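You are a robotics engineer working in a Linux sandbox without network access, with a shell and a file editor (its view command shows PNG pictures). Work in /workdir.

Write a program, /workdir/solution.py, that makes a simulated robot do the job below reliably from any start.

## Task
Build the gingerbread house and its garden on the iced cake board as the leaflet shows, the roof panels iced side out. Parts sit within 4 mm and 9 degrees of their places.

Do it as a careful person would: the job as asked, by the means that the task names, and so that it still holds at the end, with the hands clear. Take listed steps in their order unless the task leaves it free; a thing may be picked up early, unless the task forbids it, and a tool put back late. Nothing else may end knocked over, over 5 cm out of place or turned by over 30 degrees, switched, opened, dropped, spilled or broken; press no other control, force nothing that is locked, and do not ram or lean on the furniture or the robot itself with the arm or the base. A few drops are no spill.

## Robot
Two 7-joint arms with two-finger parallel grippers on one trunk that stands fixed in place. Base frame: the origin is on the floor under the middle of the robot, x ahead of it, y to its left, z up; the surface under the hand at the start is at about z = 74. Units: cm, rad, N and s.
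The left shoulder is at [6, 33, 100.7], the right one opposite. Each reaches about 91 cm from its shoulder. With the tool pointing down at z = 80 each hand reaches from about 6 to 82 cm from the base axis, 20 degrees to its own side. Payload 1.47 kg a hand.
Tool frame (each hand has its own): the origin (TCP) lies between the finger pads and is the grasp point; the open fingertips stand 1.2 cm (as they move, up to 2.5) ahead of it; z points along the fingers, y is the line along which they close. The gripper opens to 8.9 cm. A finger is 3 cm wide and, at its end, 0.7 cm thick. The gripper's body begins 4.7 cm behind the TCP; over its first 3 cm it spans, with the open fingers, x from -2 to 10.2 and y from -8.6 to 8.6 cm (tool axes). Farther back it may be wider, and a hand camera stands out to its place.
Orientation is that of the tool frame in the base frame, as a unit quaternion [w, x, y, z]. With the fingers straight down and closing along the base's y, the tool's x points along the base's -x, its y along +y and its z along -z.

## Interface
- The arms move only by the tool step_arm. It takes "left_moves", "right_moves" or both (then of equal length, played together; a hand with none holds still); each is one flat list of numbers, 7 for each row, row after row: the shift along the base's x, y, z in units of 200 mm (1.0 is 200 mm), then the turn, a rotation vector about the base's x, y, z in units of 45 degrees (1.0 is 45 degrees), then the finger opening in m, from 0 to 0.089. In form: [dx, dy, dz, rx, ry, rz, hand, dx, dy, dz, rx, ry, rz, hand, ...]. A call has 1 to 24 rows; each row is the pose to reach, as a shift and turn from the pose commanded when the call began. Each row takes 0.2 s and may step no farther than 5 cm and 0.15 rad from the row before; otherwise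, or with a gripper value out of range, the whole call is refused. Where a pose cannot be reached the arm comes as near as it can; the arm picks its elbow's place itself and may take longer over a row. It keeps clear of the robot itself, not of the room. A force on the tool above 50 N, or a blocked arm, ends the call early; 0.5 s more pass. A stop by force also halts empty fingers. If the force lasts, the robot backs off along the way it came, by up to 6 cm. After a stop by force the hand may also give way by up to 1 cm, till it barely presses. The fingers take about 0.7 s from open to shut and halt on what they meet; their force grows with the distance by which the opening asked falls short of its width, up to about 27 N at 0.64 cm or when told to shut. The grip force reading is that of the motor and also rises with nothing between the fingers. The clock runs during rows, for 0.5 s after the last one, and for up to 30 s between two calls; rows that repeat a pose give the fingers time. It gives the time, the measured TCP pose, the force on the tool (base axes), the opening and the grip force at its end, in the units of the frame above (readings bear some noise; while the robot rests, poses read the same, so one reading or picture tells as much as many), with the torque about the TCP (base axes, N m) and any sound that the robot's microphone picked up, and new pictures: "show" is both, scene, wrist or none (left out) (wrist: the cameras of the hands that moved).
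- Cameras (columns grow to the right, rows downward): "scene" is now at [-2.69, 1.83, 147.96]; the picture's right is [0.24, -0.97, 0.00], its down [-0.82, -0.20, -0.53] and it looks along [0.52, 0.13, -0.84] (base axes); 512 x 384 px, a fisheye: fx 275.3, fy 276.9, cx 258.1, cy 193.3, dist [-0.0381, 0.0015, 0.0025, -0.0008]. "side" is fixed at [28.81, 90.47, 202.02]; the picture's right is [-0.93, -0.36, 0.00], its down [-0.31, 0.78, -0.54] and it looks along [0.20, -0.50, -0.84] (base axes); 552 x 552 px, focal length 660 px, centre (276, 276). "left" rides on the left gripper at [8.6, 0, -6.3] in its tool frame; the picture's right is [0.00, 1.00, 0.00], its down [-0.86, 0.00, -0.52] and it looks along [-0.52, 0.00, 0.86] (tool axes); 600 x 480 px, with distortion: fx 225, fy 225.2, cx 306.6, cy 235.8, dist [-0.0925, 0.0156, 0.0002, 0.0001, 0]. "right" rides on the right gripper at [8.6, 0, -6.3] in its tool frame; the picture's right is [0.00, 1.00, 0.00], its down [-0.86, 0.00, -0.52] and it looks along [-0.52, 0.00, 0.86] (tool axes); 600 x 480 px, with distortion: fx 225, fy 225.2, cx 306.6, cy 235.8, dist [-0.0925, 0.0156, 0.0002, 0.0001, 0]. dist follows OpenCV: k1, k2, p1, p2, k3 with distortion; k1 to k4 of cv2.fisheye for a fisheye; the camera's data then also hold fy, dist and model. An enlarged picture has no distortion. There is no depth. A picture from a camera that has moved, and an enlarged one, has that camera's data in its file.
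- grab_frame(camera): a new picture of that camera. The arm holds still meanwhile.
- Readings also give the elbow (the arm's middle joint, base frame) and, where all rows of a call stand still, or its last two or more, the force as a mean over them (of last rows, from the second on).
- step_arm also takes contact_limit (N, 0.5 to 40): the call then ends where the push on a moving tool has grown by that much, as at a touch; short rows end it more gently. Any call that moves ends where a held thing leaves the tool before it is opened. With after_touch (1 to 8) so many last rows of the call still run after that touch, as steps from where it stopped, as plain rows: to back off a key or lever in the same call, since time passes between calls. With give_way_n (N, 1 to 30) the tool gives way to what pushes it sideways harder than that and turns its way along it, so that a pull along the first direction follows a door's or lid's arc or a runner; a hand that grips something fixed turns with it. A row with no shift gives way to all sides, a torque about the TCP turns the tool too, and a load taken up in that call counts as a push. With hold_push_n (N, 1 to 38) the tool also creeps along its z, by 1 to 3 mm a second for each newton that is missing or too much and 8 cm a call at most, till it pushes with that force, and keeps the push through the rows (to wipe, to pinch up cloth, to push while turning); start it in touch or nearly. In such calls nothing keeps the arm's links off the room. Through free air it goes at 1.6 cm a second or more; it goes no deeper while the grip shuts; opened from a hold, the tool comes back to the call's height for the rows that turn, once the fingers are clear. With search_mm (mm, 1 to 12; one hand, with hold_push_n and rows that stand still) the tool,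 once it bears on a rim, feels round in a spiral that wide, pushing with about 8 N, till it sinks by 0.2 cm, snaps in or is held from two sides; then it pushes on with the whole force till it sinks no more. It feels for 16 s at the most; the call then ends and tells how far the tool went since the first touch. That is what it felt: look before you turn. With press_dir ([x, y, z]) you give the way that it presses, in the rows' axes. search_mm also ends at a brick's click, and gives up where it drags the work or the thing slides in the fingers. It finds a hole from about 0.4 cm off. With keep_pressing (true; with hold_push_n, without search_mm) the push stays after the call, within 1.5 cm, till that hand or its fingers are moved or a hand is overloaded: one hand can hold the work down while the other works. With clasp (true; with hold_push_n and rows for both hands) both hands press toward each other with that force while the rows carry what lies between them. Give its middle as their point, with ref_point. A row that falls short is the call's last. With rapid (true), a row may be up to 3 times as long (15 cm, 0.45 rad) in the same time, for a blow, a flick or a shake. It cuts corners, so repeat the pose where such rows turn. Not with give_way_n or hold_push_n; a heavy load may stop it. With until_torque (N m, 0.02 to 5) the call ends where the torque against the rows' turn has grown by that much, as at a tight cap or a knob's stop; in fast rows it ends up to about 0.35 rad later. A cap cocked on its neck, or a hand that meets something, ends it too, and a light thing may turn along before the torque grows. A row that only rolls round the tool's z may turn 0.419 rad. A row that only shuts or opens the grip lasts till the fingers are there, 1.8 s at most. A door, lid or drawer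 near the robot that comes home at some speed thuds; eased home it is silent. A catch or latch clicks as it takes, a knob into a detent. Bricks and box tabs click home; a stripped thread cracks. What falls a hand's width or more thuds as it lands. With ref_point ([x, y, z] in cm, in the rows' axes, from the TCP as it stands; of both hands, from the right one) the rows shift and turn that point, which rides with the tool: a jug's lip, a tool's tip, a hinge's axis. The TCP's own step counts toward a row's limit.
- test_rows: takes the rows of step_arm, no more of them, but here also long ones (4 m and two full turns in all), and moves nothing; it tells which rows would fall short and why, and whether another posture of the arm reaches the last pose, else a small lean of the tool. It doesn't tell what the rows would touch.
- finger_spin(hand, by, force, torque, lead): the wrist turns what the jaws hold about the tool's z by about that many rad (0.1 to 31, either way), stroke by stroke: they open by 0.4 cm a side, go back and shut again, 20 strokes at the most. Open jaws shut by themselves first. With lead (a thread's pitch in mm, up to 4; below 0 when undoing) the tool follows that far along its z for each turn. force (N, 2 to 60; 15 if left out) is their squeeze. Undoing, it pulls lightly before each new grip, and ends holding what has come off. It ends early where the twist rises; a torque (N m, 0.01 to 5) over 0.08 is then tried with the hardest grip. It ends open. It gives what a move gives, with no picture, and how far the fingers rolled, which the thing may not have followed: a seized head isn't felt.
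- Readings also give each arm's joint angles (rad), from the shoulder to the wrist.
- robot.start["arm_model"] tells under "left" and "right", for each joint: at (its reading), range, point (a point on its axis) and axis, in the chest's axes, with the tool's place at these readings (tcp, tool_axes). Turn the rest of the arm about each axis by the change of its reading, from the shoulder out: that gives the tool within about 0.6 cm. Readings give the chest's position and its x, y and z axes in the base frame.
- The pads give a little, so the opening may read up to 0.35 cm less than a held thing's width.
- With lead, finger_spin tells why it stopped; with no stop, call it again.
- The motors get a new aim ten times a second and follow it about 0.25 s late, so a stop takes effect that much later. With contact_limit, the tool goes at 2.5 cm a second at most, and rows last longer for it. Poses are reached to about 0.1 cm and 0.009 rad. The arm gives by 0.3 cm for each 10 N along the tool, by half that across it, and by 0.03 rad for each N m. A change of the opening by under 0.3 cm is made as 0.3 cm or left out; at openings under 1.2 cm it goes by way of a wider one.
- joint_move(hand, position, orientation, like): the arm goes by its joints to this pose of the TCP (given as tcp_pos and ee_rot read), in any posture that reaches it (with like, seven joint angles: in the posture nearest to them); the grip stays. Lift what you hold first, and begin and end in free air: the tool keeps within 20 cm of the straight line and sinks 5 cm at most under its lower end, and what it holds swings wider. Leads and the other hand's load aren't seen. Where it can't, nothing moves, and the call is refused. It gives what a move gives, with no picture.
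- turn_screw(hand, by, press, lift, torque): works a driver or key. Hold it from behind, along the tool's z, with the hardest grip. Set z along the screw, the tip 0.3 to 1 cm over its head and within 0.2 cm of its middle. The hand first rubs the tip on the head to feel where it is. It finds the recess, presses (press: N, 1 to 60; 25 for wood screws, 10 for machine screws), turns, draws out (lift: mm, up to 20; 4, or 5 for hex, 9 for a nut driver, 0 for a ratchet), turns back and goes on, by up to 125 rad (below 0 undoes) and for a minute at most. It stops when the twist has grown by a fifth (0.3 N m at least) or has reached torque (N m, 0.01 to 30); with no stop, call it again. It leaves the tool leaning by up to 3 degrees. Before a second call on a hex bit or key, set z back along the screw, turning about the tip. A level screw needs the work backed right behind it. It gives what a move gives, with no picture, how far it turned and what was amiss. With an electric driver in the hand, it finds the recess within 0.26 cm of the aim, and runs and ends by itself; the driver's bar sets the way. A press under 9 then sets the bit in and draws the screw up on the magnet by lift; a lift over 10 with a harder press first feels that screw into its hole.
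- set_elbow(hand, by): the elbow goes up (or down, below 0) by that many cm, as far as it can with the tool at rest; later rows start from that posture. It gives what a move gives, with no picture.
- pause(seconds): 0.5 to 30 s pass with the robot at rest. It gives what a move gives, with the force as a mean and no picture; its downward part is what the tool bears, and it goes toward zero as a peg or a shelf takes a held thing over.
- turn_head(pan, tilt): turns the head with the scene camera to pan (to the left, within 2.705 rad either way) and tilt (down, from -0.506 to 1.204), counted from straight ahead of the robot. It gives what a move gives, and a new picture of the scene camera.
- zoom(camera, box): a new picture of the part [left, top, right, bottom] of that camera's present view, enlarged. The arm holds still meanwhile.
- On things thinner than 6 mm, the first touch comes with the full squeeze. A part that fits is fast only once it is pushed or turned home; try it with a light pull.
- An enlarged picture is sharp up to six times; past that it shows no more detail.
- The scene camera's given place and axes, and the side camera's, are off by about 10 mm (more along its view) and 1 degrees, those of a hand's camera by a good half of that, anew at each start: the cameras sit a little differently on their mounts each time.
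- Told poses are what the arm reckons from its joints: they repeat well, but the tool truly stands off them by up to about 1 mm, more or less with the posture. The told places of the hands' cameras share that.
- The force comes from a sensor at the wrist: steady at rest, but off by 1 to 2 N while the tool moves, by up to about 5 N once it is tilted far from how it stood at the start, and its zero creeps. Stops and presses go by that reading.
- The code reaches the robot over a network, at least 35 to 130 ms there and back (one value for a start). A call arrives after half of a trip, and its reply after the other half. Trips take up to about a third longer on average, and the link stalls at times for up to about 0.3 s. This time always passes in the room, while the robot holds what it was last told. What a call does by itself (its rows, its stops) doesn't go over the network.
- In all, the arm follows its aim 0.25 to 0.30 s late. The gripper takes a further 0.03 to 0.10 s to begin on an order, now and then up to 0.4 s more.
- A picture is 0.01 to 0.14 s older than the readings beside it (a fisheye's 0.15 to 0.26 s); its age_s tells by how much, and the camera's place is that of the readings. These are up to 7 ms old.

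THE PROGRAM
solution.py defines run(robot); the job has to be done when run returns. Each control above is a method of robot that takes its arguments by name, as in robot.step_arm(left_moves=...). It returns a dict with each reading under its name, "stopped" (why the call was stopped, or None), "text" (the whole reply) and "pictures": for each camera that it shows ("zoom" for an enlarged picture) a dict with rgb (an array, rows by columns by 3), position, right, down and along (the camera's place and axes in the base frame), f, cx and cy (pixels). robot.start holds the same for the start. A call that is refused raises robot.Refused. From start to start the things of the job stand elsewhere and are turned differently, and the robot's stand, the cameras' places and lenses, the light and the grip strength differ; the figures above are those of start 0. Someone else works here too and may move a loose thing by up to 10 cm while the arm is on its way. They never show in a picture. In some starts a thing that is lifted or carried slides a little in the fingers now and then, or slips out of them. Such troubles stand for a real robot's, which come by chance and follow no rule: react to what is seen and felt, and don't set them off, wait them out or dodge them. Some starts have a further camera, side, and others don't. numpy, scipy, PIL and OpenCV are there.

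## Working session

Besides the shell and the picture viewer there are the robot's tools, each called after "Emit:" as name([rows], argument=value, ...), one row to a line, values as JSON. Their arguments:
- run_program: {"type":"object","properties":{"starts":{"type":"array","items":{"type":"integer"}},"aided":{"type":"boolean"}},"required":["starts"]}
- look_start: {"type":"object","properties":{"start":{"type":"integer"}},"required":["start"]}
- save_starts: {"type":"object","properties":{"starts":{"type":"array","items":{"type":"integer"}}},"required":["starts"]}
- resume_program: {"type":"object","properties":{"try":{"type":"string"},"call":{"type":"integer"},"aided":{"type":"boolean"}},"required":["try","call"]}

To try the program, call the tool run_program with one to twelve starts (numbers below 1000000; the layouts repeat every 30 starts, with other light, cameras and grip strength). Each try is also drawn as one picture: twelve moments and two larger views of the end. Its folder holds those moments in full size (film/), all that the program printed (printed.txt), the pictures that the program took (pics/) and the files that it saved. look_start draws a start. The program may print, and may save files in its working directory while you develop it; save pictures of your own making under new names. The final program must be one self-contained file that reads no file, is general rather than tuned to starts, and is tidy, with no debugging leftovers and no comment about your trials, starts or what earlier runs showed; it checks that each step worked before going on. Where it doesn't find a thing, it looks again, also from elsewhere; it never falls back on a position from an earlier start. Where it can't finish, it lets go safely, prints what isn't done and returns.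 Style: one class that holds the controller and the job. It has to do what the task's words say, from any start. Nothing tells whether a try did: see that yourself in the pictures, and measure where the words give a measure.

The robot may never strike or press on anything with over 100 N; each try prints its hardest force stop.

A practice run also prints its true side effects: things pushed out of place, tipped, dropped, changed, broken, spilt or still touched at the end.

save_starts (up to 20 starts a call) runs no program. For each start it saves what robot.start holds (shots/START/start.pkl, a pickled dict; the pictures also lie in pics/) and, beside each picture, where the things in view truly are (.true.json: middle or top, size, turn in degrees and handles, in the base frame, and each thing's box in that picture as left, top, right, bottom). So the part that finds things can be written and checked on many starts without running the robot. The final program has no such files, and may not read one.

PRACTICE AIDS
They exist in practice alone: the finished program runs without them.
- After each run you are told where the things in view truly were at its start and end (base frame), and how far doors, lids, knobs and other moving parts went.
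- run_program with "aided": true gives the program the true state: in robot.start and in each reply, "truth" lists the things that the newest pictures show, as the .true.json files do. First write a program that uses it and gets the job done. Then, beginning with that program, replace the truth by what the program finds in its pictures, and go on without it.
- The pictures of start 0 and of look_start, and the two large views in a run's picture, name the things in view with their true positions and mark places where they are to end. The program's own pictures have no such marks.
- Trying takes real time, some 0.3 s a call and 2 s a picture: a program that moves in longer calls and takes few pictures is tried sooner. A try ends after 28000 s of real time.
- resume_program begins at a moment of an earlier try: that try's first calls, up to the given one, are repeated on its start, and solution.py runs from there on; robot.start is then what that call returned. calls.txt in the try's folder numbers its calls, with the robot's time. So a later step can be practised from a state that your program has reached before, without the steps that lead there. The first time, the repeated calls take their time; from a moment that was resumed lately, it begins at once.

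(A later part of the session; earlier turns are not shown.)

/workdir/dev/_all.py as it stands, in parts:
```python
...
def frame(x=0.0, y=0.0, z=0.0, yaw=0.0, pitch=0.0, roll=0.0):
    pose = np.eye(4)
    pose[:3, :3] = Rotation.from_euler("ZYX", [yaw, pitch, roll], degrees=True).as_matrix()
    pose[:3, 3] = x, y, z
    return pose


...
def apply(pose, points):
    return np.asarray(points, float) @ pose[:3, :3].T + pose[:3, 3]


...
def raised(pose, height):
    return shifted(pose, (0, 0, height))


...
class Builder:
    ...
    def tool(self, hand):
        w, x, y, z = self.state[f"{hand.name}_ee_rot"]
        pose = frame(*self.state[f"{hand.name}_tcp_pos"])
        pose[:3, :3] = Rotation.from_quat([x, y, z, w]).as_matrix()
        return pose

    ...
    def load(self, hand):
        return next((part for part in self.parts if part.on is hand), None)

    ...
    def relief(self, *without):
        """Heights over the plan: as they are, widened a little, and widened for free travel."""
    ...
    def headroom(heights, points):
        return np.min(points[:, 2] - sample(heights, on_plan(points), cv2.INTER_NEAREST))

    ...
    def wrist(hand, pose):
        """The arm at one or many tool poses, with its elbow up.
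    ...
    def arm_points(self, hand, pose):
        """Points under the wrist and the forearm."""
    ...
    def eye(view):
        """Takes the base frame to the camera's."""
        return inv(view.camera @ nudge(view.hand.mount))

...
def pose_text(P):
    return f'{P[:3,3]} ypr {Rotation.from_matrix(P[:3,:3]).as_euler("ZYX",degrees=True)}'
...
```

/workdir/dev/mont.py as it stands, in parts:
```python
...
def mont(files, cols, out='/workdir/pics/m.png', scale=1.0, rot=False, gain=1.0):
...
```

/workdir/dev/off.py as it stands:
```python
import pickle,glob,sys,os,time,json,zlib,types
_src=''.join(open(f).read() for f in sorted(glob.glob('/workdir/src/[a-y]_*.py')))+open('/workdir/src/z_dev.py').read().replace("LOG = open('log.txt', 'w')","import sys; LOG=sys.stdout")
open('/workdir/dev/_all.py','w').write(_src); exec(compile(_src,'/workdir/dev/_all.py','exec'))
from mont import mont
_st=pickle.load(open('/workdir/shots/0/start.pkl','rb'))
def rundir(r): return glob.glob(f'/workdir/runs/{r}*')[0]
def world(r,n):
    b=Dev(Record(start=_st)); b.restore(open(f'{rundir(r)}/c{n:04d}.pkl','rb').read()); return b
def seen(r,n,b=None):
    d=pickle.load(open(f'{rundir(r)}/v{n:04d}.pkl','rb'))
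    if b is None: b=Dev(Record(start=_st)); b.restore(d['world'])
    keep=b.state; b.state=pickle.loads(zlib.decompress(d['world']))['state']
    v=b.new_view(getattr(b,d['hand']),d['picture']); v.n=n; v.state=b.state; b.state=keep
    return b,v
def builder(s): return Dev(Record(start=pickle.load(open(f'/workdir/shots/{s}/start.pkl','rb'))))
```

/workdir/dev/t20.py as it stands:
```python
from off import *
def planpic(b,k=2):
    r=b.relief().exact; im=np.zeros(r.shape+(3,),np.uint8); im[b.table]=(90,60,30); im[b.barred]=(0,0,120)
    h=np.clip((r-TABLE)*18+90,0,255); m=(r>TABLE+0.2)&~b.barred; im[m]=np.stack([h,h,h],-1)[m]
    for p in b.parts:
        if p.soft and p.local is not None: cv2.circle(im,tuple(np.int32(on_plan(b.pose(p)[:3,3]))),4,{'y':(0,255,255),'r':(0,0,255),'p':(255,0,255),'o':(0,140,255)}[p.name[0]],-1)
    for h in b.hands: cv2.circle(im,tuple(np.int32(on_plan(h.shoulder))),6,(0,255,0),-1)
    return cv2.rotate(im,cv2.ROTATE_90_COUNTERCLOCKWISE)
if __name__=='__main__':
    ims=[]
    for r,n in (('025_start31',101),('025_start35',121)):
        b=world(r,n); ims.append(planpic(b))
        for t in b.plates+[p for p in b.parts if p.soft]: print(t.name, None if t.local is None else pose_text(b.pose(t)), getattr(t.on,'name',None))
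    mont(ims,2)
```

Emit:
run_program(starts=[30,31,32,33,34,35,36,37,38,39], aided=true)

```text
start 30: the program ran to its end; ended at 1711 s after 729 calls; force stops 0; side effects: none; picture: runs/028_start30/film.png
truly, at the start (base frame, cm): iced cake board middle [51.1, 14.6, 75.0], turned 170.0 degrees; gingerbread wall middle [47.7, 59.6, 78.2], turned -115.0 degrees; gingerbread gable middle [61.2, 46.1, 80.9], turned -115.0 degrees; gingerbread roof panel middle [50.3, 51.3, 79.2], turned -115.0 degrees; tree foot middle [73.1, -9.7, 77.5], turned -86.0 degrees; tree top middle [78.6, -9.3, 78.8], turned -86.0 degrees; gingerbread man middle [67.6, -10.0, 78.1], turned -86.0 degrees; gingerbread fence middle [62.1, -9.8, 76.6], turned -86.0 degrees; gingerbread wall middle [42.2, 48.1, 78.2], turned -115.0 degrees; gingerbread gable middle [66.2, 43.8, 80.9], turned -115.0 degrees; gingerbread roof panel middle [55.6, 48.8, 79.2], turned -115.0 degrees; tree foot middle [73.7, -19.6, 77.5], turned -86.0 degrees; tree top middle [79.2, -19.3, 78.8], turned -86.0 degrees; gingerbread man middle [68.2, -20.0, 78.1], turned -86.0 degrees; gingerbread fence middle [62.8, -20.8, 76.6], turned -86.0 degrees; candy stick middle [53.6, 38.2, 76.3], turned -25.0 degrees
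truly, at the end (base frame, cm): iced cake board middle [48.0, 5.6, 75.0], turned 170.0 degrees; gingerbread wall middle [51.7, 0.4, 78.6], turned 79.0 degrees; gingerbread gable middle [46.5, -2.4, 81.3], turned 171.0 degrees; gingerbread roof panel middle [56.6, -7.4, 78.5], turned 120.0 degrees; tree foot middle [58.2, -0.7, 77.9], turned -99.0 degrees; tree top middle [58.2, -0.7, 79.2], turned 170.0 degrees; gingerbread man middle [55.7, 8.8, 78.5], turned -10.0 degrees; gingerbread fence middle [58.7, 13.1, 77.0], turned -10.0 degrees; gingerbread wall middle [42.8, 1.9, 78.6], turned 79.0 degrees; gingerbread gable middle [47.9, 4.7, 81.3], turned 171.0 degrees; gingerbread roof panel middle [35.4, 10.7, 76.0], turned -18.0 degrees; tree foot middle [36.4, 3.0, 77.9], turned -100.0 degrees; tree top middle [36.5, 3.0, 79.2], turned -10.0 degrees; gingerbread man middle [35.9, 25.0, 77.1], turned 0.0 degrees; gingerbread fence middle [40.5, 16.2, 77.0], turned -10.0 degrees; candy stick middle [47.1, 3.6, 79.4], turned -6.0 degrees
Gave up: the man did not go into its place.
Not done: man.

start 31: the program ran to its end; ended at 2556 s after 1005 calls; force stops 0; side effects: none; picture: runs/028_start31/film.png
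truly, at the start (base frame, cm): iced cake board middle [68.8, 19.2, 75.0], turned 175.0 degrees; gingerbread wall middle [52.0, 54.3, 78.2], turned -64.0 degrees; gingerbread gable middle [71.0, 56.4, 80.9], turned -64.0 degrees; gingerbread roof panel middle [60.2, 51.1, 79.2], turned -64.0 degrees; tree foot middle [71.0, -6.0, 77.5], turned -90.0 degrees; tree top middle [76.5, -6.0, 78.8], turned -90.0 degrees; gingerbread man middle [65.5, -6.0, 78.1], turned -90.0 degrees; gingerbread fence middle [60.0, -5.5, 76.6], turned -90.0 degrees; gingerbread wall middle [57.6, 42.7, 78.2], turned -64.0 degrees; gingerbread gable middle [76.0, 58.8, 80.9], turned -64.0 degrees; gingerbread roof panel middle [65.4, 53.7, 79.2], turned -64.0 degrees; tree foot middle [71.0, -16.0, 77.5], turned -90.0 degrees; tree top middle [76.5, -16.0, 78.8], turned -90.0 degrees; gingerbread man middle [65.5, -16.0, 78.1], turned -90.0 degrees; gingerbread fence middle [60.0, -16.5, 76.6], turned -90.0 degrees; candy stick middle [72.4, 45.5, 76.3], turned 26.0 degrees
truly, at the end (base frame, cm): iced cake board middle [67.6, 18.4, 75.0], turned 169.0 degrees; gingerbread wall middle [71.2, 13.2, 78.6], turned 79.0 degrees; gingerbread gable middle [66.0, 10.5, 81.3], turned -11.0 degrees; gingerbread roof panel middle [70.0, 14.3, 84.4], turned 79.0 degrees; tree foot middle [77.5, 11.9, 77.9], turned -101.0 degrees; tree top middle [77.5, 11.9, 79.2], turned 168.0 degrees; gingerbread man middle [75.3, 21.4, 78.5], turned -11.0 degrees; gingerbread fence middle [78.4, 25.7, 77.0], turned 170.0 degrees; gingerbread wall middle [62.3, 14.9, 78.6], turned -101.0 degrees; gingerbread gable middle [67.3, 17.5, 81.3], turned 169.0 degrees; gingerbread roof panel middle [63.6, 15.4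, 84.4], turned -101.0 degrees; tree foot middle [56.0, 16.1, 77.9], turned -101.0 degrees; tree top middle [55.9, 16.1, 79.2], turned -9.0 degrees; gingerbread man middle [61.6, 24.2, 78.5], turned -11.0 degrees; gingerbread fence middle [60.3, 29.1, 77.0], turned -10.0 degrees; candy stick middle [66.5, 13.2, 87.8], turned 79.0 degrees
Gave up: no way to take the roof panel.
Not done: roof panel, roof panel, candy stick, orange gumdrop, fence.

start 32: the program ran to its end; ended at 1631 s after 683 calls; force stops 0; side effects: none; picture: runs/028_start32/film.png
truly, at the start (base frame, cm): iced cake board middle [62.4, 8.5, 75.0], turned -172.0 degrees; gingerbread wall middle [53.9, 43.1, 78.2], turned -84.0 degrees; gingerbread gable middle [72.4, 38.5, 80.9], turned -84.0 degrees; gingerbread roof panel middle [60.5, 37.3, 79.2], turned -84.0 degrees; tree foot middle [71.0, -21.0, 77.5], turned -90.0 degrees; tree top middle [76.5, -21.0, 78.8], turned -90.0 degrees; gingerbread man middle [65.5, -21.0, 78.1], turned -90.0 degrees; gingerbread fence middle [60.0, -20.5, 76.6], turned -90.0 degrees; gingerbread wall middle [55.2, 30.3, 78.2], turned -84.0 degrees; gingerbread gable middle [77.9, 39.0, 80.9], turned -84.0 degrees; gingerbread roof panel middle [66.3, 37.9, 79.2], turned -84.0 degrees; tree foot middle [71.0, -31.0, 77.5], turned -90.0 degrees; tree top middle [76.5, -31.0, 78.8], turned -90.0 degrees; gingerbread man middle [65.5, -31.0, 78.1], turned -90.0 degrees; gingerbread fence middle [60.0, -31.5, 76.6], turned -90.0 degrees; candy stick middle [70.0, 27.8, 76.3], turned 6.0 degrees
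truly, at the end (base frame, cm): iced cake board middle [62.5, 8.3, 75.0], turned -173.0 degrees; gingerbread wall middle [67.4, 4.4, 78.6], turned -83.0 degrees; gingerbread gable middle [63.3, 0.2, 81.3], turned 7.0 degrees; gingerbread roof panel middle [66.1, 4.2, 84.4], turned 97.0 degrees; tree foot middle [73.9, 5.2, 77.9], turned -83.0 degrees; tree top middle [73.8, 5.2, 79.2], turned -174.0 degrees; gingerbread man middle [68.9, 13.7, 78.5], turned 7.0 degrees; gingerbread fence middle [70.5, 18.5, 77.0], turned 6.0 degrees; gingerbread wall middle [58.5, 3.4, 78.6], turned -83.0 degrees; gingerbread gable middle [62.4, 7.4, 81.3], turned -173.0 degrees; gingerbread roof panel middle [59.6, 3.4, 84.4], turned -83.0 degrees; tree foot middle [52.1, 2.6, 77.9], turned -84.0 degrees; tree top middle [52.1, 2.7, 79.2], turned 7.0 degrees; gingerbread man middle [55.0, 12.0, 78.5], turned 7.0 degrees; gingerbread fence middle [52.3, 16.4, 77.0], turned 6.0 degrees; candy stick middle [62.8, 4.0, 87.8], turned -83.0 degrees
The house and its garden are built.

start 33: the program ran to its end; ended at 1879 s after 777 calls; force stops 0; side effects: none; picture: runs/028_start33/film.png
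truly, at the start (base frame, cm): iced cake board middle [69.1, 16.5, 75.0], turned 0.0 degrees; gingerbread wall middle [57.9, 61.0, 78.2], turned -112.0 degrees; gingerbread gable middle [72.2, 48.4, 80.9], turned -112.0 degrees; gingerbread roof panel middle [61.1, 52.9, 79.2], turned -112.0 degrees; tree foot middle [62.4, -13.7, 77.5], turned -75.0 degrees; tree top middle [67.7, -12.2, 78.8], turned -75.0 degrees; gingerbread man middle [57.1, -15.1, 78.1], turned -75.0 degrees; gingerbread fence middle [51.6, -16.1, 76.6], turned -75.0 degrees; gingerbread wall middle [53.1, 49.1, 78.2], turned -112.0 degrees; gingerbread gable middle [77.3, 46.4, 80.9], turned -112.0 degrees; gingerbread roof panel middle [66.5, 50.7, 79.2], turned -112.0 degrees; tree foot middle [65.0, -23.3, 77.5], turned -75.0 degrees; tree top middle [70.3, -21.9, 78.8], turned -75.0 degrees; gingerbread man middle [59.7, -24.7, 78.1], turned -75.0 degrees; gingerbread fence middle [54.5, -26.7, 76.6], turned -75.0 degrees; candy stick middle [65.1, 40.0, 76.3], turned -22.0 degrees
truly, at the end (base frame, cm): iced cake board middle [69.2, 16.5, 75.0], turned 0.0 degrees; gingerbread wall middle [64.6, 21.0, 78.6], turned 90.0 degrees; gingerbread gable middle [69.1, 24.6, 81.3], turned 180.0 degrees; gingerbread roof panel middle [65.8, 21.0, 84.4], turned -91.0 degrees; tree foot middle [58.1, 21.0, 77.9], turned -90.0 degrees; tree top middle [58.1, 21.0, 79.2], turned -1.0 degrees; gingerbread man middle [62.2, 12.0, 78.5], turned 0.0 degrees; gingerbread fence middle [59.9, 7.3, 77.0], turned -1.0 degrees; gingerbread wall middle [73.6, 20.9, 78.6], turned 90.0 degrees; gingerbread gable middle [69.1, 17.4, 81.3], turned 180.0 degrees; gingerbread roof panel middle [72.4, 20.9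, 84.4], turned 89.0 degrees; tree foot middle [80.2, 20.8, 77.9], turned -90.0 degrees; tree top middle [80.1, 20.8, 79.2], turned 180.0 degrees; gingerbread man middle [76.1, 11.9, 78.5], turned 0.0 degrees; gingerbread fence middle [78.3, 7.1, 77.0], turned -1.0 degrees; candy stick middle [69.1, 21.4, 87.9], turned 89.0 degrees
The house and its garden are built.

start 34: the program ran to its end; ended at 1722 s after 678 calls; force stops 0; side effects: none; picture: runs/028_start34/film.png
truly, at the start (base frame, cm): iced cake board middle [66.1, -0.3, 75.0], turned -85.0 degrees; gingerbread wall middle [44.0, 38.6, 78.2], turned -96.0 degrees; gingerbread gable middle [61.3, 30.4, 80.9], turned -96.0 degrees; gingerbread roof panel middle [49.4, 31.6, 79.2], turned -96.0 degrees; tree foot middle [64.4, -26.5, 77.5], turned -88.0 degrees; tree top middle [69.9, -26.3, 78.8], turned -88.0 degrees; gingerbread man middle [58.9, -26.7, 78.1], turned -88.0 degrees; gingerbread fence middle [53.4, -26.4, 76.6], turned -88.0 degrees; gingerbread wall middle [42.8, 25.8, 78.2], turned -96.0 degrees; gingerbread gable middle [66.8, 29.9, 80.9], turned -96.0 degrees; gingerbread roof panel middle [55.1, 31.0, 79.2], turned -96.0 degrees; tree foot middle [64.8, -36.5, 77.5], turned -88.0 degrees; tree top middle [70.3, -36.3, 78.8], turned -88.0 degrees; gingerbread man middle [59.3, -36.7, 78.1], turned -88.0 degrees; gingerbread fence middle [53.8, -37.4, 76.6], turned -88.0 degrees; candy stick middle [56.8, 20.4, 76.3], turned -6.0 degrees
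truly, at the end (base frame, cm): iced cake board middle [65.8, -0.8, 75.0], turned -85.0 degrees; gingerbread wall middle [69.9, 4.1, 78.6], turned -175.0 degrees; gingerbread gable middle [73.9, -0.1, 81.3], turned -85.0 degrees; gingerbread roof panel middle [69.8, 2.8, 84.4], turned -175.0 degrees; tree foot middle [69.4, 10.5, 77.9], turned 5.0 degrees; tree top middle [69.4, 10.5, 79.2], turned -86.0 degrees; gingerbread man middle [60.3, 5.8, 78.5], turned -85.0 degrees; gingerbread fence middle [55.9, 7.7, 77.0], turned -85.0 degrees; gingerbread wall middle [70.6, -4.9, 78.6], turned -175.0 degrees; gingerbread gable middle [66.7, -0.7, 81.3], turned -85.0 degrees; gingerbread roof panel middle [70.1, -3.7, 84.4], turned 5.0 degrees; tree foot middle [71.2, -11.4, 77.9], turned 5.0 degrees; tree top middle [71.2, -11.3, 79.2], turned -86.0 degrees; gingerbread man middle [61.9, -8.1, 78.5], turned -85.0 degrees; gingerbread fence middle [57.4, -10.7, 77.0], turned -86.0 degrees; candy stick middle [38.8, 0.5, 74.5], turned 60.0 degrees
Gave up: the board has moved.
Not done: candy stick, man.

start 35: the program ran to its end; ended at 1846 s after 728 calls; force stops 0; side effects: none; picture: runs/028_start35/film.png
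truly, at the start (base frame, cm): iced cake board middle [48.6, 10.5, 75.0], turned -18.0 degrees; gingerbread wall middle [58.3, 47.2, 78.2], turned -87.0 degrees; gingerbread gable middle [76.5, 41.7, 80.9], turned -87.0 degrees; gingerbread roof panel middle [64.6, 41.1, 79.2], turned -87.0 degrees; tree foot middle [71.0, -16.0, 77.5], turned -90.0 degrees; tree top middle [76.5, -16.0, 78.8], turned -90.0 degrees; gingerbread man middle [65.5, -16.0, 78.1], turned -90.0 degrees; gingerbread fence middle [60.0, -15.5, 76.6], turned -90.0 degrees; gingerbread wall middle [58.9, 34.4, 78.2], turned -87.0 degrees; gingerbread gable middle [82.0, 41.9, 80.9], turned -87.0 degrees; gingerbread roof panel middle [70.4, 41.4, 79.2], turned -87.0 degrees; tree foot middle [71.0, -26.0, 77.5], turned -90.0 degrees; tree top middle [76.5, -26.0, 78.8], turned -90.0 degrees; gingerbread man middle [65.5, -26.0, 78.1], turned -90.0 degrees; gingerbread fence middle [60.0, -26.5, 76.6], turned -90.0 degrees; candy stick middle [73.6, 31.1, 76.3], turned 3.0 degrees
truly, at the end (base frame, cm): iced cake board middle [48.1, 10.5, 75.0], turned -17.0 degrees; gingerbread wall middle [45.1, 16.2, 78.6], turned 73.0 degrees; gingerbread gable middle [50.4, 18.3, 81.3], turned -18.0 degrees; gingerbread roof panel middle [46.1, 15.4, 84.4], turned 73.0 degrees; tree foot middle [38.9, 18.0, 77.9], turned -107.0 degrees; tree top middle [38.9, 18.0, 79.2], turned -17.0 degrees; gingerbread man middle [40.0, 8.2, 78.5], turned -17.0 degrees; gingerbread fence middle [36.5, 4.4, 77.0], turned -17.0 degrees; gingerbread wall middle [53.7, 13.5, 78.6], turned 73.0 degrees; gingerbread gable middle [48.3, 11.4, 81.3], turned 163.0 degrees; gingerbread roof panel middle [52.4, 13.8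, 84.4], turned -107.0 degrees; tree foot middle [60.0, 11.6, 77.9], turned -107.0 degrees; tree top middle [60.0, 11.6, 79.2], turned 163.0 degrees; gingerbread man middle [53.5, 4.2, 78.5], turned -17.0 degrees; gingerbread fence middle [54.2, -1.0, 77.0], turned -17.0 degrees; candy stick middle [49.4, 15.0, 87.8], turned 73.0 degrees
Gave up: the roof panel has shifted under the parts on it.
Not done: roof panel, roof panel.

start 36: the program ran to its end; ended at 1345 s after 571 calls; force stops 0; side effects: none; picture: runs/028_start36/film.png
truly, at the start (base frame, cm): iced cake board middle [64.5, 1.3, 75.0], turned 176.0 degrees; gingerbread wall middle [62.6, 44.9, 78.2], turned -91.0 degrees; gingerbread gable middle [80.5, 38.2, 80.9], turned -91.0 degrees; gingerbread roof panel middle [68.5, 38.4, 79.2], turned -91.0 degrees; tree foot middle [72.3, -26.3, 77.5], turned -100.0 degrees; tree top middle [77.7, -27.3, 78.8], turned -100.0 degrees; gingerbread man middle [66.8, -25.4, 78.1], turned -100.0 degrees; gingerbread fence middle [61.5, -23.9, 76.6], turned -100.0 degrees; gingerbread wall middle [62.4, 32.1, 78.2], turned -91.0 degrees; gingerbread gable middle [86.0, 38.1, 80.9], turned -91.0 degrees; gingerbread roof panel middle [74.3, 38.3, 79.2], turned -91.0 degrees; tree foot middle [70.5, -36.2, 77.5], turned -100.0 degrees; tree top middle [76.0, -37.1, 78.8], turned -100.0 degrees; gingerbread man middle [65.1, -35.2, 78.1], turned -100.0 degrees; gingerbread fence middle [59.6, -34.8, 76.6], turned -100.0 degrees; candy stick middle [76.8, 27.8, 76.3], turned -1.0 degrees
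truly, at the end (base frame, cm): iced cake board middle [64.4, 1.2, 75.0], turned 176.0 degrees; gingerbread wall middle [68.4, -3.6, 78.6], turned -94.0 degrees; gingerbread gable middle [63.7, -6.9, 81.3], turned -4.0 degrees; gingerbread roof panel middle [67.2, -3.6, 84.4], turned 86.0 degrees; tree foot middle [74.9, -4.2, 77.9], turned -94.0 degrees; tree top middle [74.9, -4.2, 79.2], turned 175.0 degrees; gingerbread man middle [71.6, 5.1, 78.5], turned -4.0 degrees; gingerbread fence middle [74.2, 9.6, 77.0], turned 176.0 degrees; gingerbread wall middle [59.5, -2.9, 78.6], turned -94.0 degrees; gingerbread gable middle [64.2, 0.3, 81.3], turned 176.0 degrees; gingerbread roof panel middle [60.7, -3.1, 84.4], turned -94.0 degrees; tree foot middle [53.0, -2.5, 77.9], turned -94.0 degrees; tree top middle [52.9, -2.5, 79.2], turned -4.0 degrees; gingerbread man middle [57.6, 6.1, 78.5], turned -4.0 degrees; gingerbread fence middle [55.8, 11.0, 77.0], turned -4.0 degrees; candy stick middle [63.9, -3.3, 87.8], turned -94.0 degrees
The house and its garden are built.

start 37: the program ran to its end; ended at 1884 s after 729 calls; force stops 0; side effects: none; picture: runs/028_start37/film.png
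truly, at the start (base frame, cm): iced cake board middle [62.7, 19.0, 75.0], turned -178.0 degrees; gingerbread wall middle [49.9, 61.0, 78.2], turned -113.0 degrees; gingerbread gable middle [63.9, 48.0, 80.9], turned -113.0 degrees; gingerbread roof panel middle [52.9, 52.7, 79.2], turned -113.0 degrees; tree foot middle [71.9, -4.3, 77.5], turned -84.0 degrees; tree top middle [77.4, -3.7, 78.8], turned -84.0 degrees; gingerbread man middle [66.5, -4.9, 78.1], turned -84.0 degrees; gingerbread fence middle [61.0, -5.1, 76.6], turned -84.0 degrees; gingerbread wall middle [44.8, 49.2, 78.2], turned -113.0 degrees; gingerbread gable middle [68.9, 45.8, 80.9], turned -113.0 degrees; gingerbread roof panel middle [58.2, 50.4, 79.2], turned -113.0 degrees; tree foot middle [73.1, -14.3, 77.5], turned -84.0 degrees; tree top middle [78.5, -13.6, 78.8], turned -84.0 degrees; gingerbread man middle [67.6, -14.9, 78.1], turned -84.0 degrees; gingerbread fence middle [62.2, -16.0, 76.6], turned -84.0 degrees; candy stick middle [56.5, 39.8, 76.3], turned -23.0 degrees
truly, at the end (base frame, cm): iced cake board middle [62.6, 19.0, 75.0], turned -178.0 degrees; gingerbread wall middle [67.2, 14.6, 78.6], turned 92.0 degrees; gingerbread gable middle [62.8, 10.8, 81.3], turned -178.0 degrees; gingerbread roof panel middle [40.1, 29.2, 77.9], turned 90.0 degrees; tree foot middle [73.8, 15.0, 77.9], turned -88.0 degrees; tree top middle [73.8, 15.0, 79.2], turned 175.0 degrees; gingerbread man middle [69.5, 23.7, 78.5], turned 2.0 degrees; gingerbread fence middle [71.6, 28.6, 77.0], turned -178.0 degrees; gingerbread wall middle [58.2, 14.3, 78.6], turned 92.0 degrees; gingerbread gable middle [62.7, 18.0, 81.1], turned -178.0 degrees; gingerbread roof panel middle [55.7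, 12.7, 81.9], turned -102.0 degrees; tree foot middle [51.1, 14.2, 77.9], turned -88.0 degrees; tree top middle [50.5, 14.2, 79.8], turned 2.0 degrees; gingerbread man middle [55.5, 23.3, 78.5], turned 2.0 degrees; gingerbread fence middle [53.1, 27.9, 77.0], turned 2.0 degrees; candy stick middle [68.8, 13.4, 81.9], turned -89.0 degrees
Gave up: the board has moved.
Not done: roof panel, roof panel, candy stick, tree top, fence.

start 38: the program ran to its end; ended at 1941 s after 766 calls; force stops 0; side effects: none; picture: runs/028_start38/film.png
truly, at the start (base frame, cm): iced cake board middle [61.9, 8.4, 75.0], turned -7.0 degrees; gingerbread wall middle [57.3, 53.0, 78.2], turned -103.0 degrees; gingerbread gable middle [73.4, 42.7, 80.9], turned -103.0 degrees; gingerbread roof panel middle [61.7, 45.4, 79.2], turned -103.0 degrees; tree foot middle [72.6, -19.3, 77.5], turned -99.0 degrees; tree top middle [78.1, -20.1, 78.8], turned -99.0 degrees; gingerbread man middle [67.2, -18.5, 78.1], turned -99.0 degrees; gingerbread fence middle [61.8, -17.2, 76.6], turned -99.0 degrees; gingerbread wall middle [54.4, 40.6, 78.2], turned -103.0 degrees; gingerbread gable middle [78.7, 41.4, 80.9], turned -103.0 degrees; gingerbread roof panel middle [67.3, 44.1, 79.2], turned -103.0 degrees; tree foot middle [71.1, -29.2, 77.5], turned -99.0 degrees; tree top middle [76.6, -30.0, 78.8], turned -99.0 degrees; gingerbread man middle [65.7, -28.4, 78.1], turned -99.0 degrees; gingerbread fence middle [60.2, -28.0, 76.6], turned -99.0 degrees; candy stick middle [67.6, 33.4, 76.3], turned -13.0 degrees
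truly, at the end (base frame, cm): iced cake board middle [62.0, 8.5, 75.0], turned -7.0 degrees; gingerbread wall middle [58.1, 13.4, 78.6], turned 84.0 degrees; gingerbread gable middle [63.0, 16.5, 81.3], turned 173.0 degrees; gingerbread roof panel middle [59.3, 13.2, 84.4], turned -96.0 degrees; tree foot middle [51.5, 14.2, 77.9], turned -97.0 degrees; tree top middle [51.5, 14.2, 79.2], turned -7.0 degrees; gingerbread man middle [54.4, 4.8, 78.5], turned -7.0 degrees; gingerbread fence middle [51.8, 0.4, 77.0], turned 173.0 degrees; gingerbread wall middle [67.0, 12.4, 78.6], turned 83.0 degrees; gingerbread gable middle [62.2, 9.2, 81.3], turned 173.0 degrees; gingerbread roof panel middle [65.8, 12.5, 84.4], turned 84.0 degrees; tree foot middle [73.3, 11.6, 77.9], turned -97.0 degrees; tree top middle [73.3, 11.6, 79.2], turned 173.0 degrees; gingerbread man middle [68.3, 3.2, 78.5], turned -7.0 degrees; gingerbread fence middle [70.0, -1.8, 77.0], turned -7.0 degrees; candy stick middle [62.6, 13.0, 87.8], turned 84.0 degrees
Not done: yellow gumdrop.

start 39: the program ran to its end; ended at 2123 s after 852 calls; force stops 0; side effects: none; picture: runs/028_start39/film.png
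truly, at the start (base frame, cm): iced cake board middle [56.9, 10.9, 75.0], turned -9.0 degrees; gingerbread wall middle [56.0, 50.3, 78.2], turned -82.0 degrees; gingerbread gable middle [74.8, 46.4, 80.9], turned -82.0 degrees; gingerbread roof panel middle [62.9, 44.7, 79.2], turned -82.0 degrees; tree foot middle [73.1, -20.8, 77.5], turned -96.0 degrees; tree top middle [78.6, -21.4, 78.8], turned -96.0 degrees; gingerbread man middle [67.6, -20.2, 78.1], turned -96.0 degrees; gingerbread fence middle [62.2, -19.1, 76.6], turned -96.0 degrees; gingerbread wall middle [57.8, 37.6, 78.2], turned -82.0 degrees; gingerbread gable middle [80.2, 47.1, 80.9], turned -82.0 degrees; gingerbread roof panel middle [68.6, 45.5, 79.2], turned -82.0 degrees; tree foot middle [72.0, -30.7, 77.5], turned -96.0 degrees; tree top middle [77.5, -31.3, 78.8], turned -96.0 degrees; gingerbread man middle [66.5, -30.1, 78.1], turned -96.0 degrees; gingerbread fence middle [61.0, -30.0, 76.6], turned -96.0 degrees; candy stick middle [72.7, 35.6, 76.3], turned 8.0 degrees
truly, at the end (base frame, cm): iced cake board middle [56.7, 11.0, 75.0], turned -8.0 degrees; gingerbread wall middle [52.8, 16.0, 78.6], turned 82.0 degrees; gingerbread gable middle [57.8, 19.0, 81.3], turned -8.0 degrees; gingerbread roof panel middle [54.0, 15.6, 84.4], turned -98.0 degrees; tree foot middle [46.4, 17.0, 77.9], turned -98.0 degrees; tree top middle [46.5, 17.0, 79.2], turned -8.0 degrees; gingerbread man middle [49.1, 7.6, 78.5], turned -8.0 degrees; gingerbread fence middle [46.3, 3.3, 77.0], turned -8.0 degrees; gingerbread wall middle [61.7, 14.8, 78.6], turned 82.0 degrees; gingerbread gable middle [56.7, 11.8, 81.3], turned 172.0 degrees; gingerbread roof panel middle [60.4, 14.8, 84.4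], turned 82.0 degrees; tree foot middle [68.2, 13.9, 77.9], turned -98.0 degrees; tree top middle [68.1, 14.0, 79.2], turned 172.0 degrees; gingerbread man middle [63.0, 5.6, 78.5], turned -8.0 degrees; gingerbread fence middle [64.4, 0.5, 77.0], turned -8.0 degrees; candy stick middle [57.0, 14.0, 87.8], turned -98.0 degrees
Not done: yellow gumdrop.
```

```bash
cd /workdir; for r in 30 31 32 33 34 35 36 37 38 39; do echo "--- $r"; grep -A1 -E "TROUBLE" runs/028_start$r/log.txt | grep -v '^--' | paste - - | sed -E 's/TROUBLE (.*)\t== (#[0-9]+).*/\2 \1/' | cut -c1-70 | awk '{k=$0; sub(/^#[0-9]+ /,"",k); if(k==p){n++} else {if(p!="")print f (n>1?" x" n:""); f=$0;n=1;p=k}} END{if(p!="")print f (n>1?" x" n:"")}'; done
```

```text
--- 30
#190 the gable did not go into its place
#612 the man did not go into its place x8
--- 31
#260 the roof panel does not sit in its place x2
#688 no way to take the roof panel x4
#772 no way to take the candy stick x2
#896 no way to take the roof panel x8
--- 32
#115 the wall did not go into its place x2
#252 the roof panel does not sit in its place
#571 the man did not go into its place
--- 33
#236 no way to bring the roof panel to its place
#574 the man did not go into its place
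--- 34
#175 the board has moved
#212 the roof panel does not sit in its place
#431 the orange gumdrop has slipped out of the fingers
#571 no way to take the roof panel
#628 the board has moved x8
--- 35
#124 the wall did not go into its place
#512 the man did not go into its place x2
#629 the roof panel has shifted under the parts on it x8
--- 36
--- 37
#198 the roof panel has slipped out of the fingers
#533 the man did not go into its place x2
#678 the board has moved x8
--- 38
#158 the wall did not go into its place
#231 no way to bring the roof panel to its place
--- 39
#224 the roof panel does not sit in its place
#596 no way to take the roof panel x6
```

View /workdir/runs/028_start30/film.png

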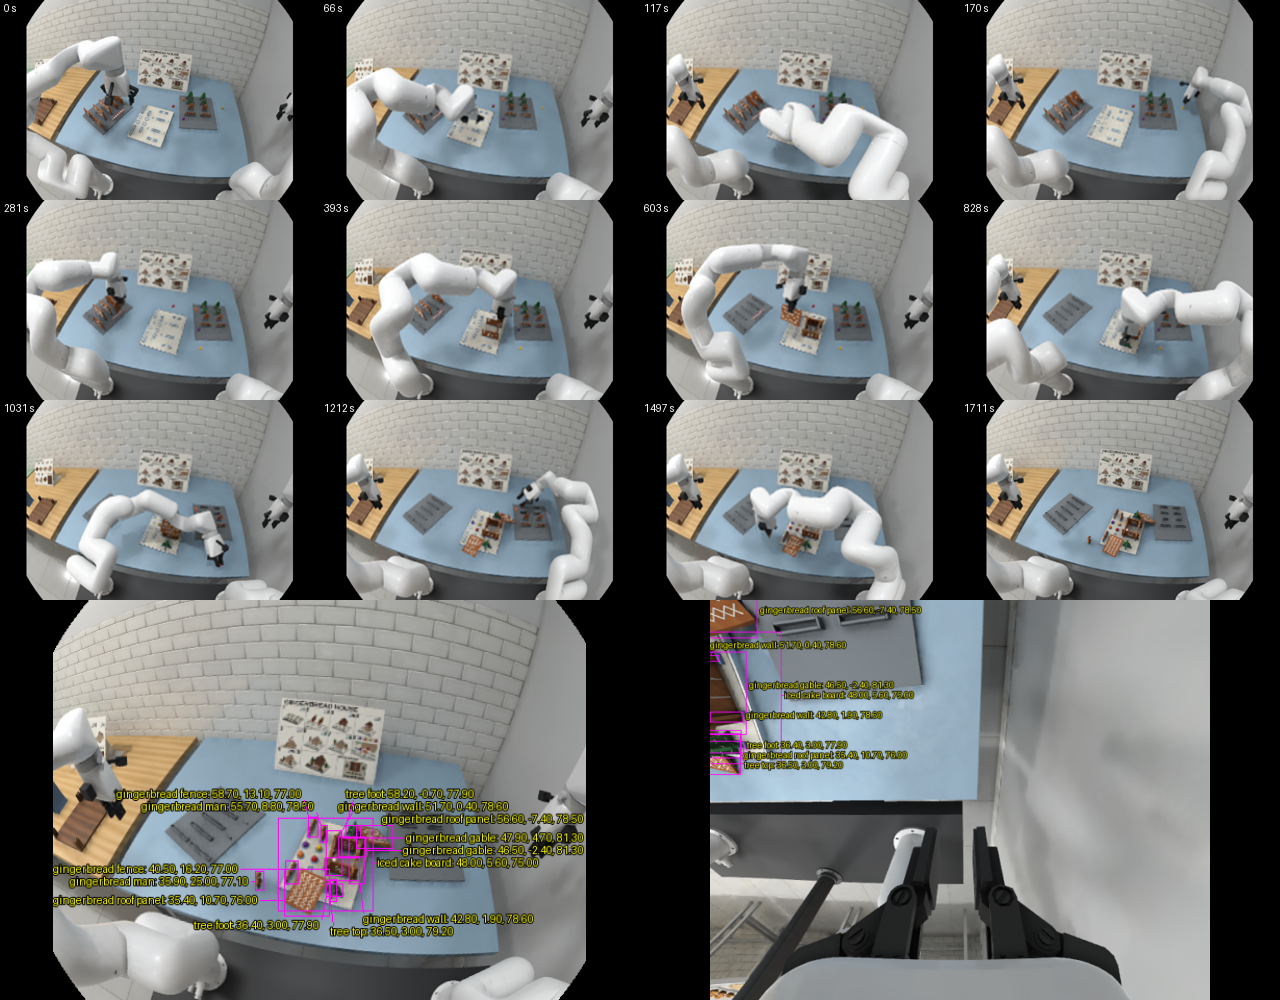

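```bash
cd /workdir; grep -E "^==|fit board|text|stopped" runs/028_start30/log.txt | awk '/put candy/{f=1} f' | sed -E 's/ +/ /g; s/true-belief.*//; s/cpu=[0-9]+ real=[0-9]+//' | cut -c1-150 | head -60
```

```text
== #276 t=664  put candy stick
 fit board v[288] reach 0.6 support 0.98 moved [ 0.04 0.06 -0.01 -0.08 0.13 -0.06] 
 fit board v[298] reach 0.6 support 0.98 moved [-0. 0.01 -0.03 -0.08 0.16 -0.01] 
== #298 t=708  put tree foot
 fit board v[308] reach 0.6 support 0.99 moved [ 0.01 -0.04 -0. -0.11 -0. 0.01] 
 fit board v[317] reach 0.6 support 0.99 moved [ 0.01 0. 0.01 -0.12 0.01 0. ] 
== #317 t=750  put tree foot
 fit board v[328] reach 0.6 support 0.91 moved [ 0.04 -0.02 -0.09 -0.06 -0.01 -0.01] 
 fit board v[338] reach 0.6 support 0.88 moved [-0.01 0.01 -0.04 0.01 -0.04 -0.01] 
== #338 t=796  put tree top
 fit board v[349] reach 0.6 support 0.95 moved [-0.06 0.01 -0.05 0.01 0.04 -0.02] 
 fit board v[360] reach 0.6 support 0.94 moved [ 0.03 -0.01 -0.02 0.01 0.07 -0.06] 
== #360 t=847  put tree top
 fit board v[383] reach 0.6 support 0.98 moved [-0.01 -0.08 0.01 0.04 0.03 0.21] 
 fit board v[392] reach 0.6 support 0.95 moved [-0.01 0.03 0.01 0.09 0.07 -0.01] 
== #393 t=919  put yellow gumdrop
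 #455 stopped: stopped in row 2 (left hand): the held thing left the tool; the commanded pose is now the 
 fit board v[464] reach 0.6 support 0.95 moved [ 0. -0.03 0.03 0.1 -0.04 -0.02] 
 #469 stopped: stopped in row 7 (left hand): the force on the tool changed by as much as was asked; the c
 fit board v[473] reach 0.6 support 0.94 moved [-0.02 0.01 0.02 0.14 -0.03 0.01] 
== #474 t=1126  put red gumdrop
 fit board v[493] reach 0.6 support 0.92 moved [ 0.03 0.12 -0.05 0.05 -0.05 -0.07] 
 fit board v[503] reach 0.6 support 0.91 moved [ 0.03 0.01 -0.03 0.09 -0.01 -0.02] 
== #504 t=1194  put purple gumdrop
 fit board v[521] reach 0.6 support 0.96 moved [-0.02 -0.02 -0.01 0.09 0.03 -0.02] 
 #526 stopped: stopped in row 7 (right hand): the force on the tool changed by as much as was asked; the 
 fit board v[530] reach 0.6 support 0.93 moved [ 0.02 -0.04 0. 0.06 -0.02 -0. ] 
== #531 t=1260  put orange gumdrop
 fit board v[542] reach 0.6 support 0.91 moved [-0.03 0.05 -0.01 -0.1 -0.1 0.1 ] 
 fit board v[551] reach 0.6 support 0.94 moved [-0.04 -0.04 0.03 -0.21 -0.05 0.03] 
== #551 t=1305  put fence
 fit board v[561] reach 0.6 support 0.81 moved [ 0.05 -0.01 0.05 -0.09 -0.09 -0.05] 
 fit board v[570] reach 0.6 support 0.84 moved [ 0.02 0.01 0.03 -0.14 -0.16 -0.06] 
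== #570 t=1347  put fence
 fit board v[582] reach 0.6 support 0.85 moved [-0.03 -0. 0.04 -0.25 -0.09 0.01] 
 fit board v[590] reach 0.6 support 0.85 moved [-0.02 0.01 0.07 -0.22 -0.1 0.06] 
== #590 t=1389  put man
 fit board v[600] reach 0.6 support 0.86 moved [ 0.06 -0.02 0.1 0. -0.05 -0.08] 
 #602 stopped: stopped in row 3 (right hand): the force on the tool changed by as much as was asked; the 
 #606 stopped: stopped in row 14 (right hand): the force on the tool changed by as much as was asked; the
== #612 t=1443  trouble
 fit board v[614] reach 0.6 support 0.85 moved [-0.02 0.01 0.08 -0.02 -0.03 0. ] 
 #616 stopped: stopped in row 3 (right hand): the force on the tool changed by as much as was asked; the 
 #620 stopped: stopped in row 17 (right hand): the force on the tool changed by as much as was asked; the
== #626 t=1475  trouble
 fit board v[628] reach 0.6 support 0.86 moved [-0. 0.01 0.08 0. -0.06 0. ] 
 #634 stopped: stopped in row 5 (right hand): the force on the tool changed by as much as was asked; the 
 #638 stopped: stopped in row 16 (right hand): the force on the tool changed by as much as was asked; the
== #644 t=1512  trouble
 fit board v[646] reach 0.6 support 0.86 moved [ 0. -0.01 0.06 0.02 -0.05 0.02] 
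 #648 stopped: stopped in row 3 (right hand): the force on the tool changed by as much as was asked; the 
 #652 stopped: stopped in row 17 (right hand): the force on the tool changed by as much as was asked; the
== #658 t=1545  trouble
 fit board v[660] reach 0.6 support 0.83 moved [-0. -0.01 0.08 -0.02 -0.05 -0.04] 
 #662 stopped: stopped in row 3 (right hand): the force on the tool changed by as much as was asked; the 
 #666 stopped: stopped in row 17 (right hand): the force on the tool changed by as much as was asked; the
== #672 t=1578  trouble
 fit board v[674] reach 0.6 support 0.83 moved [ 0.01 -0.01 0.08 -0.01 -0.06 -0. ] 
 #676 stopped: stopped in row 3 (right hand): the force on the tool changed by as much as was asked; the 
 #680 stopped: stopped in row 17 (right hand): the force on the tool changed by as much as was asked; the
```

```bash
cd /workdir; awk '/#393 t/{f=1} /#474 t/{f=0} f' runs/028_start30/log.txt | grep -v servo | grep -v "^   fit .* gumdrop" | sed -E 's/ +/ /g' | cut -c1-200; sed -n '393,475p' runs/028_start30/calls.txt | cut -c1-50 | awk '{printf "%s %s %s | ", $1,$2,$3} END{print ""}' | cut -c1-2500; ls runs/028_start30/v0[34]*.pkl | sed 's/.*v0//; s/.pkl//' | tr '\n' ' '
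```

```text
== #393 t=919 cpu=82 real=1370 put yellow gumdrop
 misplacement 22.76 92.7
 ferry 0.2 left 3.0 [-2.01 0.04 0.4 ] ypr [-117.44 -71.55 -62.35] [ 32.48 -10.49 74.89] ypr [ 60.56 87.22 -165.76]
 coverage 1.0 
 gripped 1.6 1.85 3.7
 set down -0.049449132751007596 
 misplacement 25.35 101.8
 ferry 8.0 left 3.0 [-2.22 0.16 1.26] ypr [ -4.22 -89.78 -180. ] [ 26.3 -26.83 74.45] ypr [-145.13 29.91 2.43]
 coverage 0.99 
 gripped 1.6 1.75 3.3
 set down -0.0957479041027085 
 misplacement 42.46 0.0
 plan 4.9 left [ 26.18 -26.88 74. ] ypr [-0. 0. 0.] [0.14 0.14 3.24] ypr [ 45. 30. 180.]
 coverage 1.0 
 #455 stopped: stopped in row 2 (left hand): the held thing left the tool; the commanded pose is now the 
 gripped 1.48 1.61 2.5
 hover 1.61 3.1 
 fit board v[464] reach 0.6 support 0.95 moved [ 0. -0.03 0.03 0.1 -0.04 -0.02] true-belief [ 0.02 0.12 -0.03] yaw -0.2 tilt 0
 #469 stopped: stopped in row 7 (left hand): the force on the tool changed by as much as was asked; the c
 sank [-0.1 0.02 -0.09 -0.38 0.2 -0.29] 0.12 [-0.5, 0.1, 1.2] 
 fit board v[473] reach 0.6 support 0.94 moved [-0.02 0.01 0.02 0.14 -0.03 0.01] true-belief [ 0.04 0.11 -0.02] yaw -0.2 tilt 0
 verify red gumdrop 1.0 0.97 False 
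 misplacement 0.18 4.2
393 919.7 s | 394 925.8 s | 395 925.8 s | 396 931.4 s | 397 931.5 s | 398 939.1 s | 399 939.1 s | 400 941.0 s | 401 944.4 s | 402 945.8 s | 403 947.0 s | 404 948.6 s | 405 954.5 s | 406 959.7 s | 407 963.8 s | 408 967.0 s | 409 968.1 s | 410 970.8 s | 411 972.3 s | 412 978.9 s | 413 981.5 s | 414 987.1 s | 415 988.1 s | 416 988.1 s | 417 993.8 s | 418 997.0 s | 419 997.0 s | 420 1006.0 s | 421 1011.5 s | 422 1014.5 s | 423 1014.6 s | 424 1016.8 s | 425 1020.2 s | 426 1021.2 s | 427 1022.4 s | 428 1024.0 s | 429 1025.1 s | 430 1030.5 s | 431 1031.3 s | 432 1035.3 s | 433 1038.5 s | 434 1039.7 s | 435 1042.3 s | 436 1043.9 s | 437 1046.2 s | 438 1051.9 s | 439 1054.8 s | 440 1060.3 s | 441 1061.7 s | 442 1061.8 s | 443 1067.0 s | 444 1067.0 s | 445 1071.5 s | 446 1072.6 s | 447 1079.1 s | 448 1082.7 s | 449 1082.8 s | 450 1084.5 s | 451 1087.9 s | 452 1089.0 s | 453 1090.2 s | 454 1091.2 s | 455 1093.3 s | 456 1094.3 s | 457 1095.3 s | 458 1096.3 s | 459 1098.0 s | 460 1099.6 s | 461 1101.0 s | 462 1106.6 s | 463 1110.8 s | 464 1110.8 s | 465 1111.4 s | 466 1116.1 s | 467 1117.5 s | 468 1118.7 s | 469 1120.7 s | 470 1121.9 s | 471 1124.5 s | 472 1126.1 s | 473 1126.2 s | 474 1126.8 s | 475 1133.5 s | 
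300 308 317 320 328 338 341 349 360 363 366 370 383 384 392 393 395 397 399 416 419 423 442 444 449 464 465 473 474 477 479 483 493 494 
```

```bash
cd /workdir/dev; cat mont.py; cat > raw.py <<'E'
from off import *
r=sys.argv[1]; ims=[]
for n in sys.argv[3:]:
    d=pickle.load(open(f'{rundir(r)}/v{int(n):04d}.pkl','rb')); im=d['picture']['rgb'][::-1,::-1,::-1].copy(); im=cv2.resize(im,(400,320),interpolation=cv2.INTER_AREA)
    cv2.putText(im,f"{n} {d['hand']}",(5,18),0,0.6,(0,0,255),2); ims.append(im)
mont(ims,int(sys.argv[2]))
E
python raw.py 028_start30 4 392 416 419 442 444 464 473 493; ls ../runs/028_start30/film
```

```text
import sys, cv2, numpy as np
def mont(files, cols, out='/workdir/pics/m.png', scale=1.0, rot=False, gain=1.0):
    ims=[cv2.imread(f) if isinstance(f,str) else f for f in files]
    if rot: ims=[cv2.rotate(i,cv2.ROTATE_180) for i in ims]
    h=max(i.shape[0] for i in ims); w=max(i.shape[1] for i in ims)
    rows=(len(ims)+cols-1)//cols
    M=np.zeros((rows*h,cols*w,3),np.uint8)
    for k,i in enumerate(ims):
        M[(k//cols)*h:(k//cols)*h+i.shape[0],(k%cols)*w:(k%cols)*w+i.shape[1]]=i
    if scale!=1: M=cv2.resize(M,None,fx=scale,fy=scale,interpolation=cv2.INTER_AREA if scale<1 else cv2.INTER_CUBIC)
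    if gain!=1: M=np.clip(M*gain,0,255).astype(np.uint8)
    cv2.imwrite(out,M)
if __name__=='__main__':
    import argparse
    a=argparse.ArgumentParser(); a.add_argument('files',nargs='+'); a.add_argument('-c',type=int,default=2); a.add_argument('-s',type=float,default=1); a.add_argument('-r',action='store_true'); a.add_argument('-g',type=float,default=1); a.add_argument('-o',default='/workdir/pics/m.png')
    a=a.parse_args(); mont(a.files,a.c,a.o,a.s,a.r,a.g)
00_0s.png
01_66s.png
02_117s.png
03_170s.png
04_281s.png
05_393s.png
06_603s.png
07_828s.png
08_1031s.png
09_1212s.png
10_1497s.png
11_1711s.png
```

View /workdir/pics/m.png

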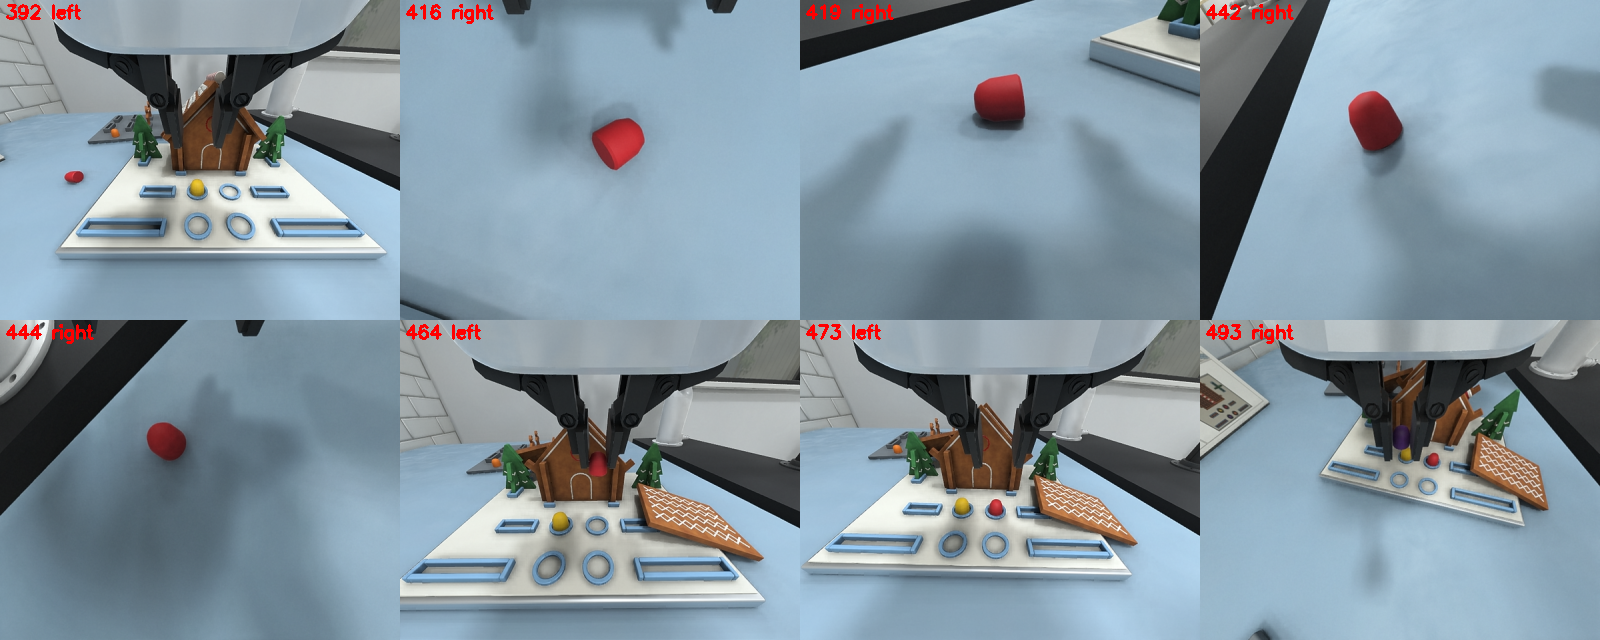

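```bash
cd /workdir/dev; cat > t32.py <<'E'
from t20 import *
def fk(state,name):
    m=_st['arm_model'][name]; q=state[name+'_joint angles']; T=np.eye(4); pts=[]
    js=m['joints'] if 'joints' in m else None
    for j,a in zip(js,q):
        p=np.array(j['point'],float); ax=np.array(j['axis'],float); pts.append(apply(T,p))
        R=np.eye(4); R[:3,:3]=Rotation.from_rotvec(ax*(a-j['at'])).as_matrix(); T=T@frame(*p)@R@frame(*-p)
    pts.append(apply(T,m['tcp'])); return np.array(pts)+(0,0,100.7)
if __name__=='__main__':
  print(_st['arm_model']['left'].keys())
  for n in (399,423,449):
    b,v=seen('028_start30',n); h=v.hand; P=b.tool(h); w=b.wrist(h,P); print(n,h.name,pose_text(P),'model flange',w.flange,'centre',w.centre,'bend',w.bend,'skew',w.skew); print(fk(b.state,h.name)[3:], b.state[h.name+'_elbow'], b.state[h.name+'_joint angles'])
    r=b.relief(); print('headroom',b.headroom(r.wide,b.arm_points(h,P)), b.headroom(r.wide,b.arm_points(h,raised(P,-7))))
E
python t32.py; python mont.py ../runs/028_start30/film/08_1031s.png -s 2 -c 1
```

```text
Traceback (most recent call last):
  File "/workdir/dev/t32.py", line 10, in <module>
    print(_st['arm_model']['left'].keys())
          ^^^
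NameError: name '_st' is not defined
```

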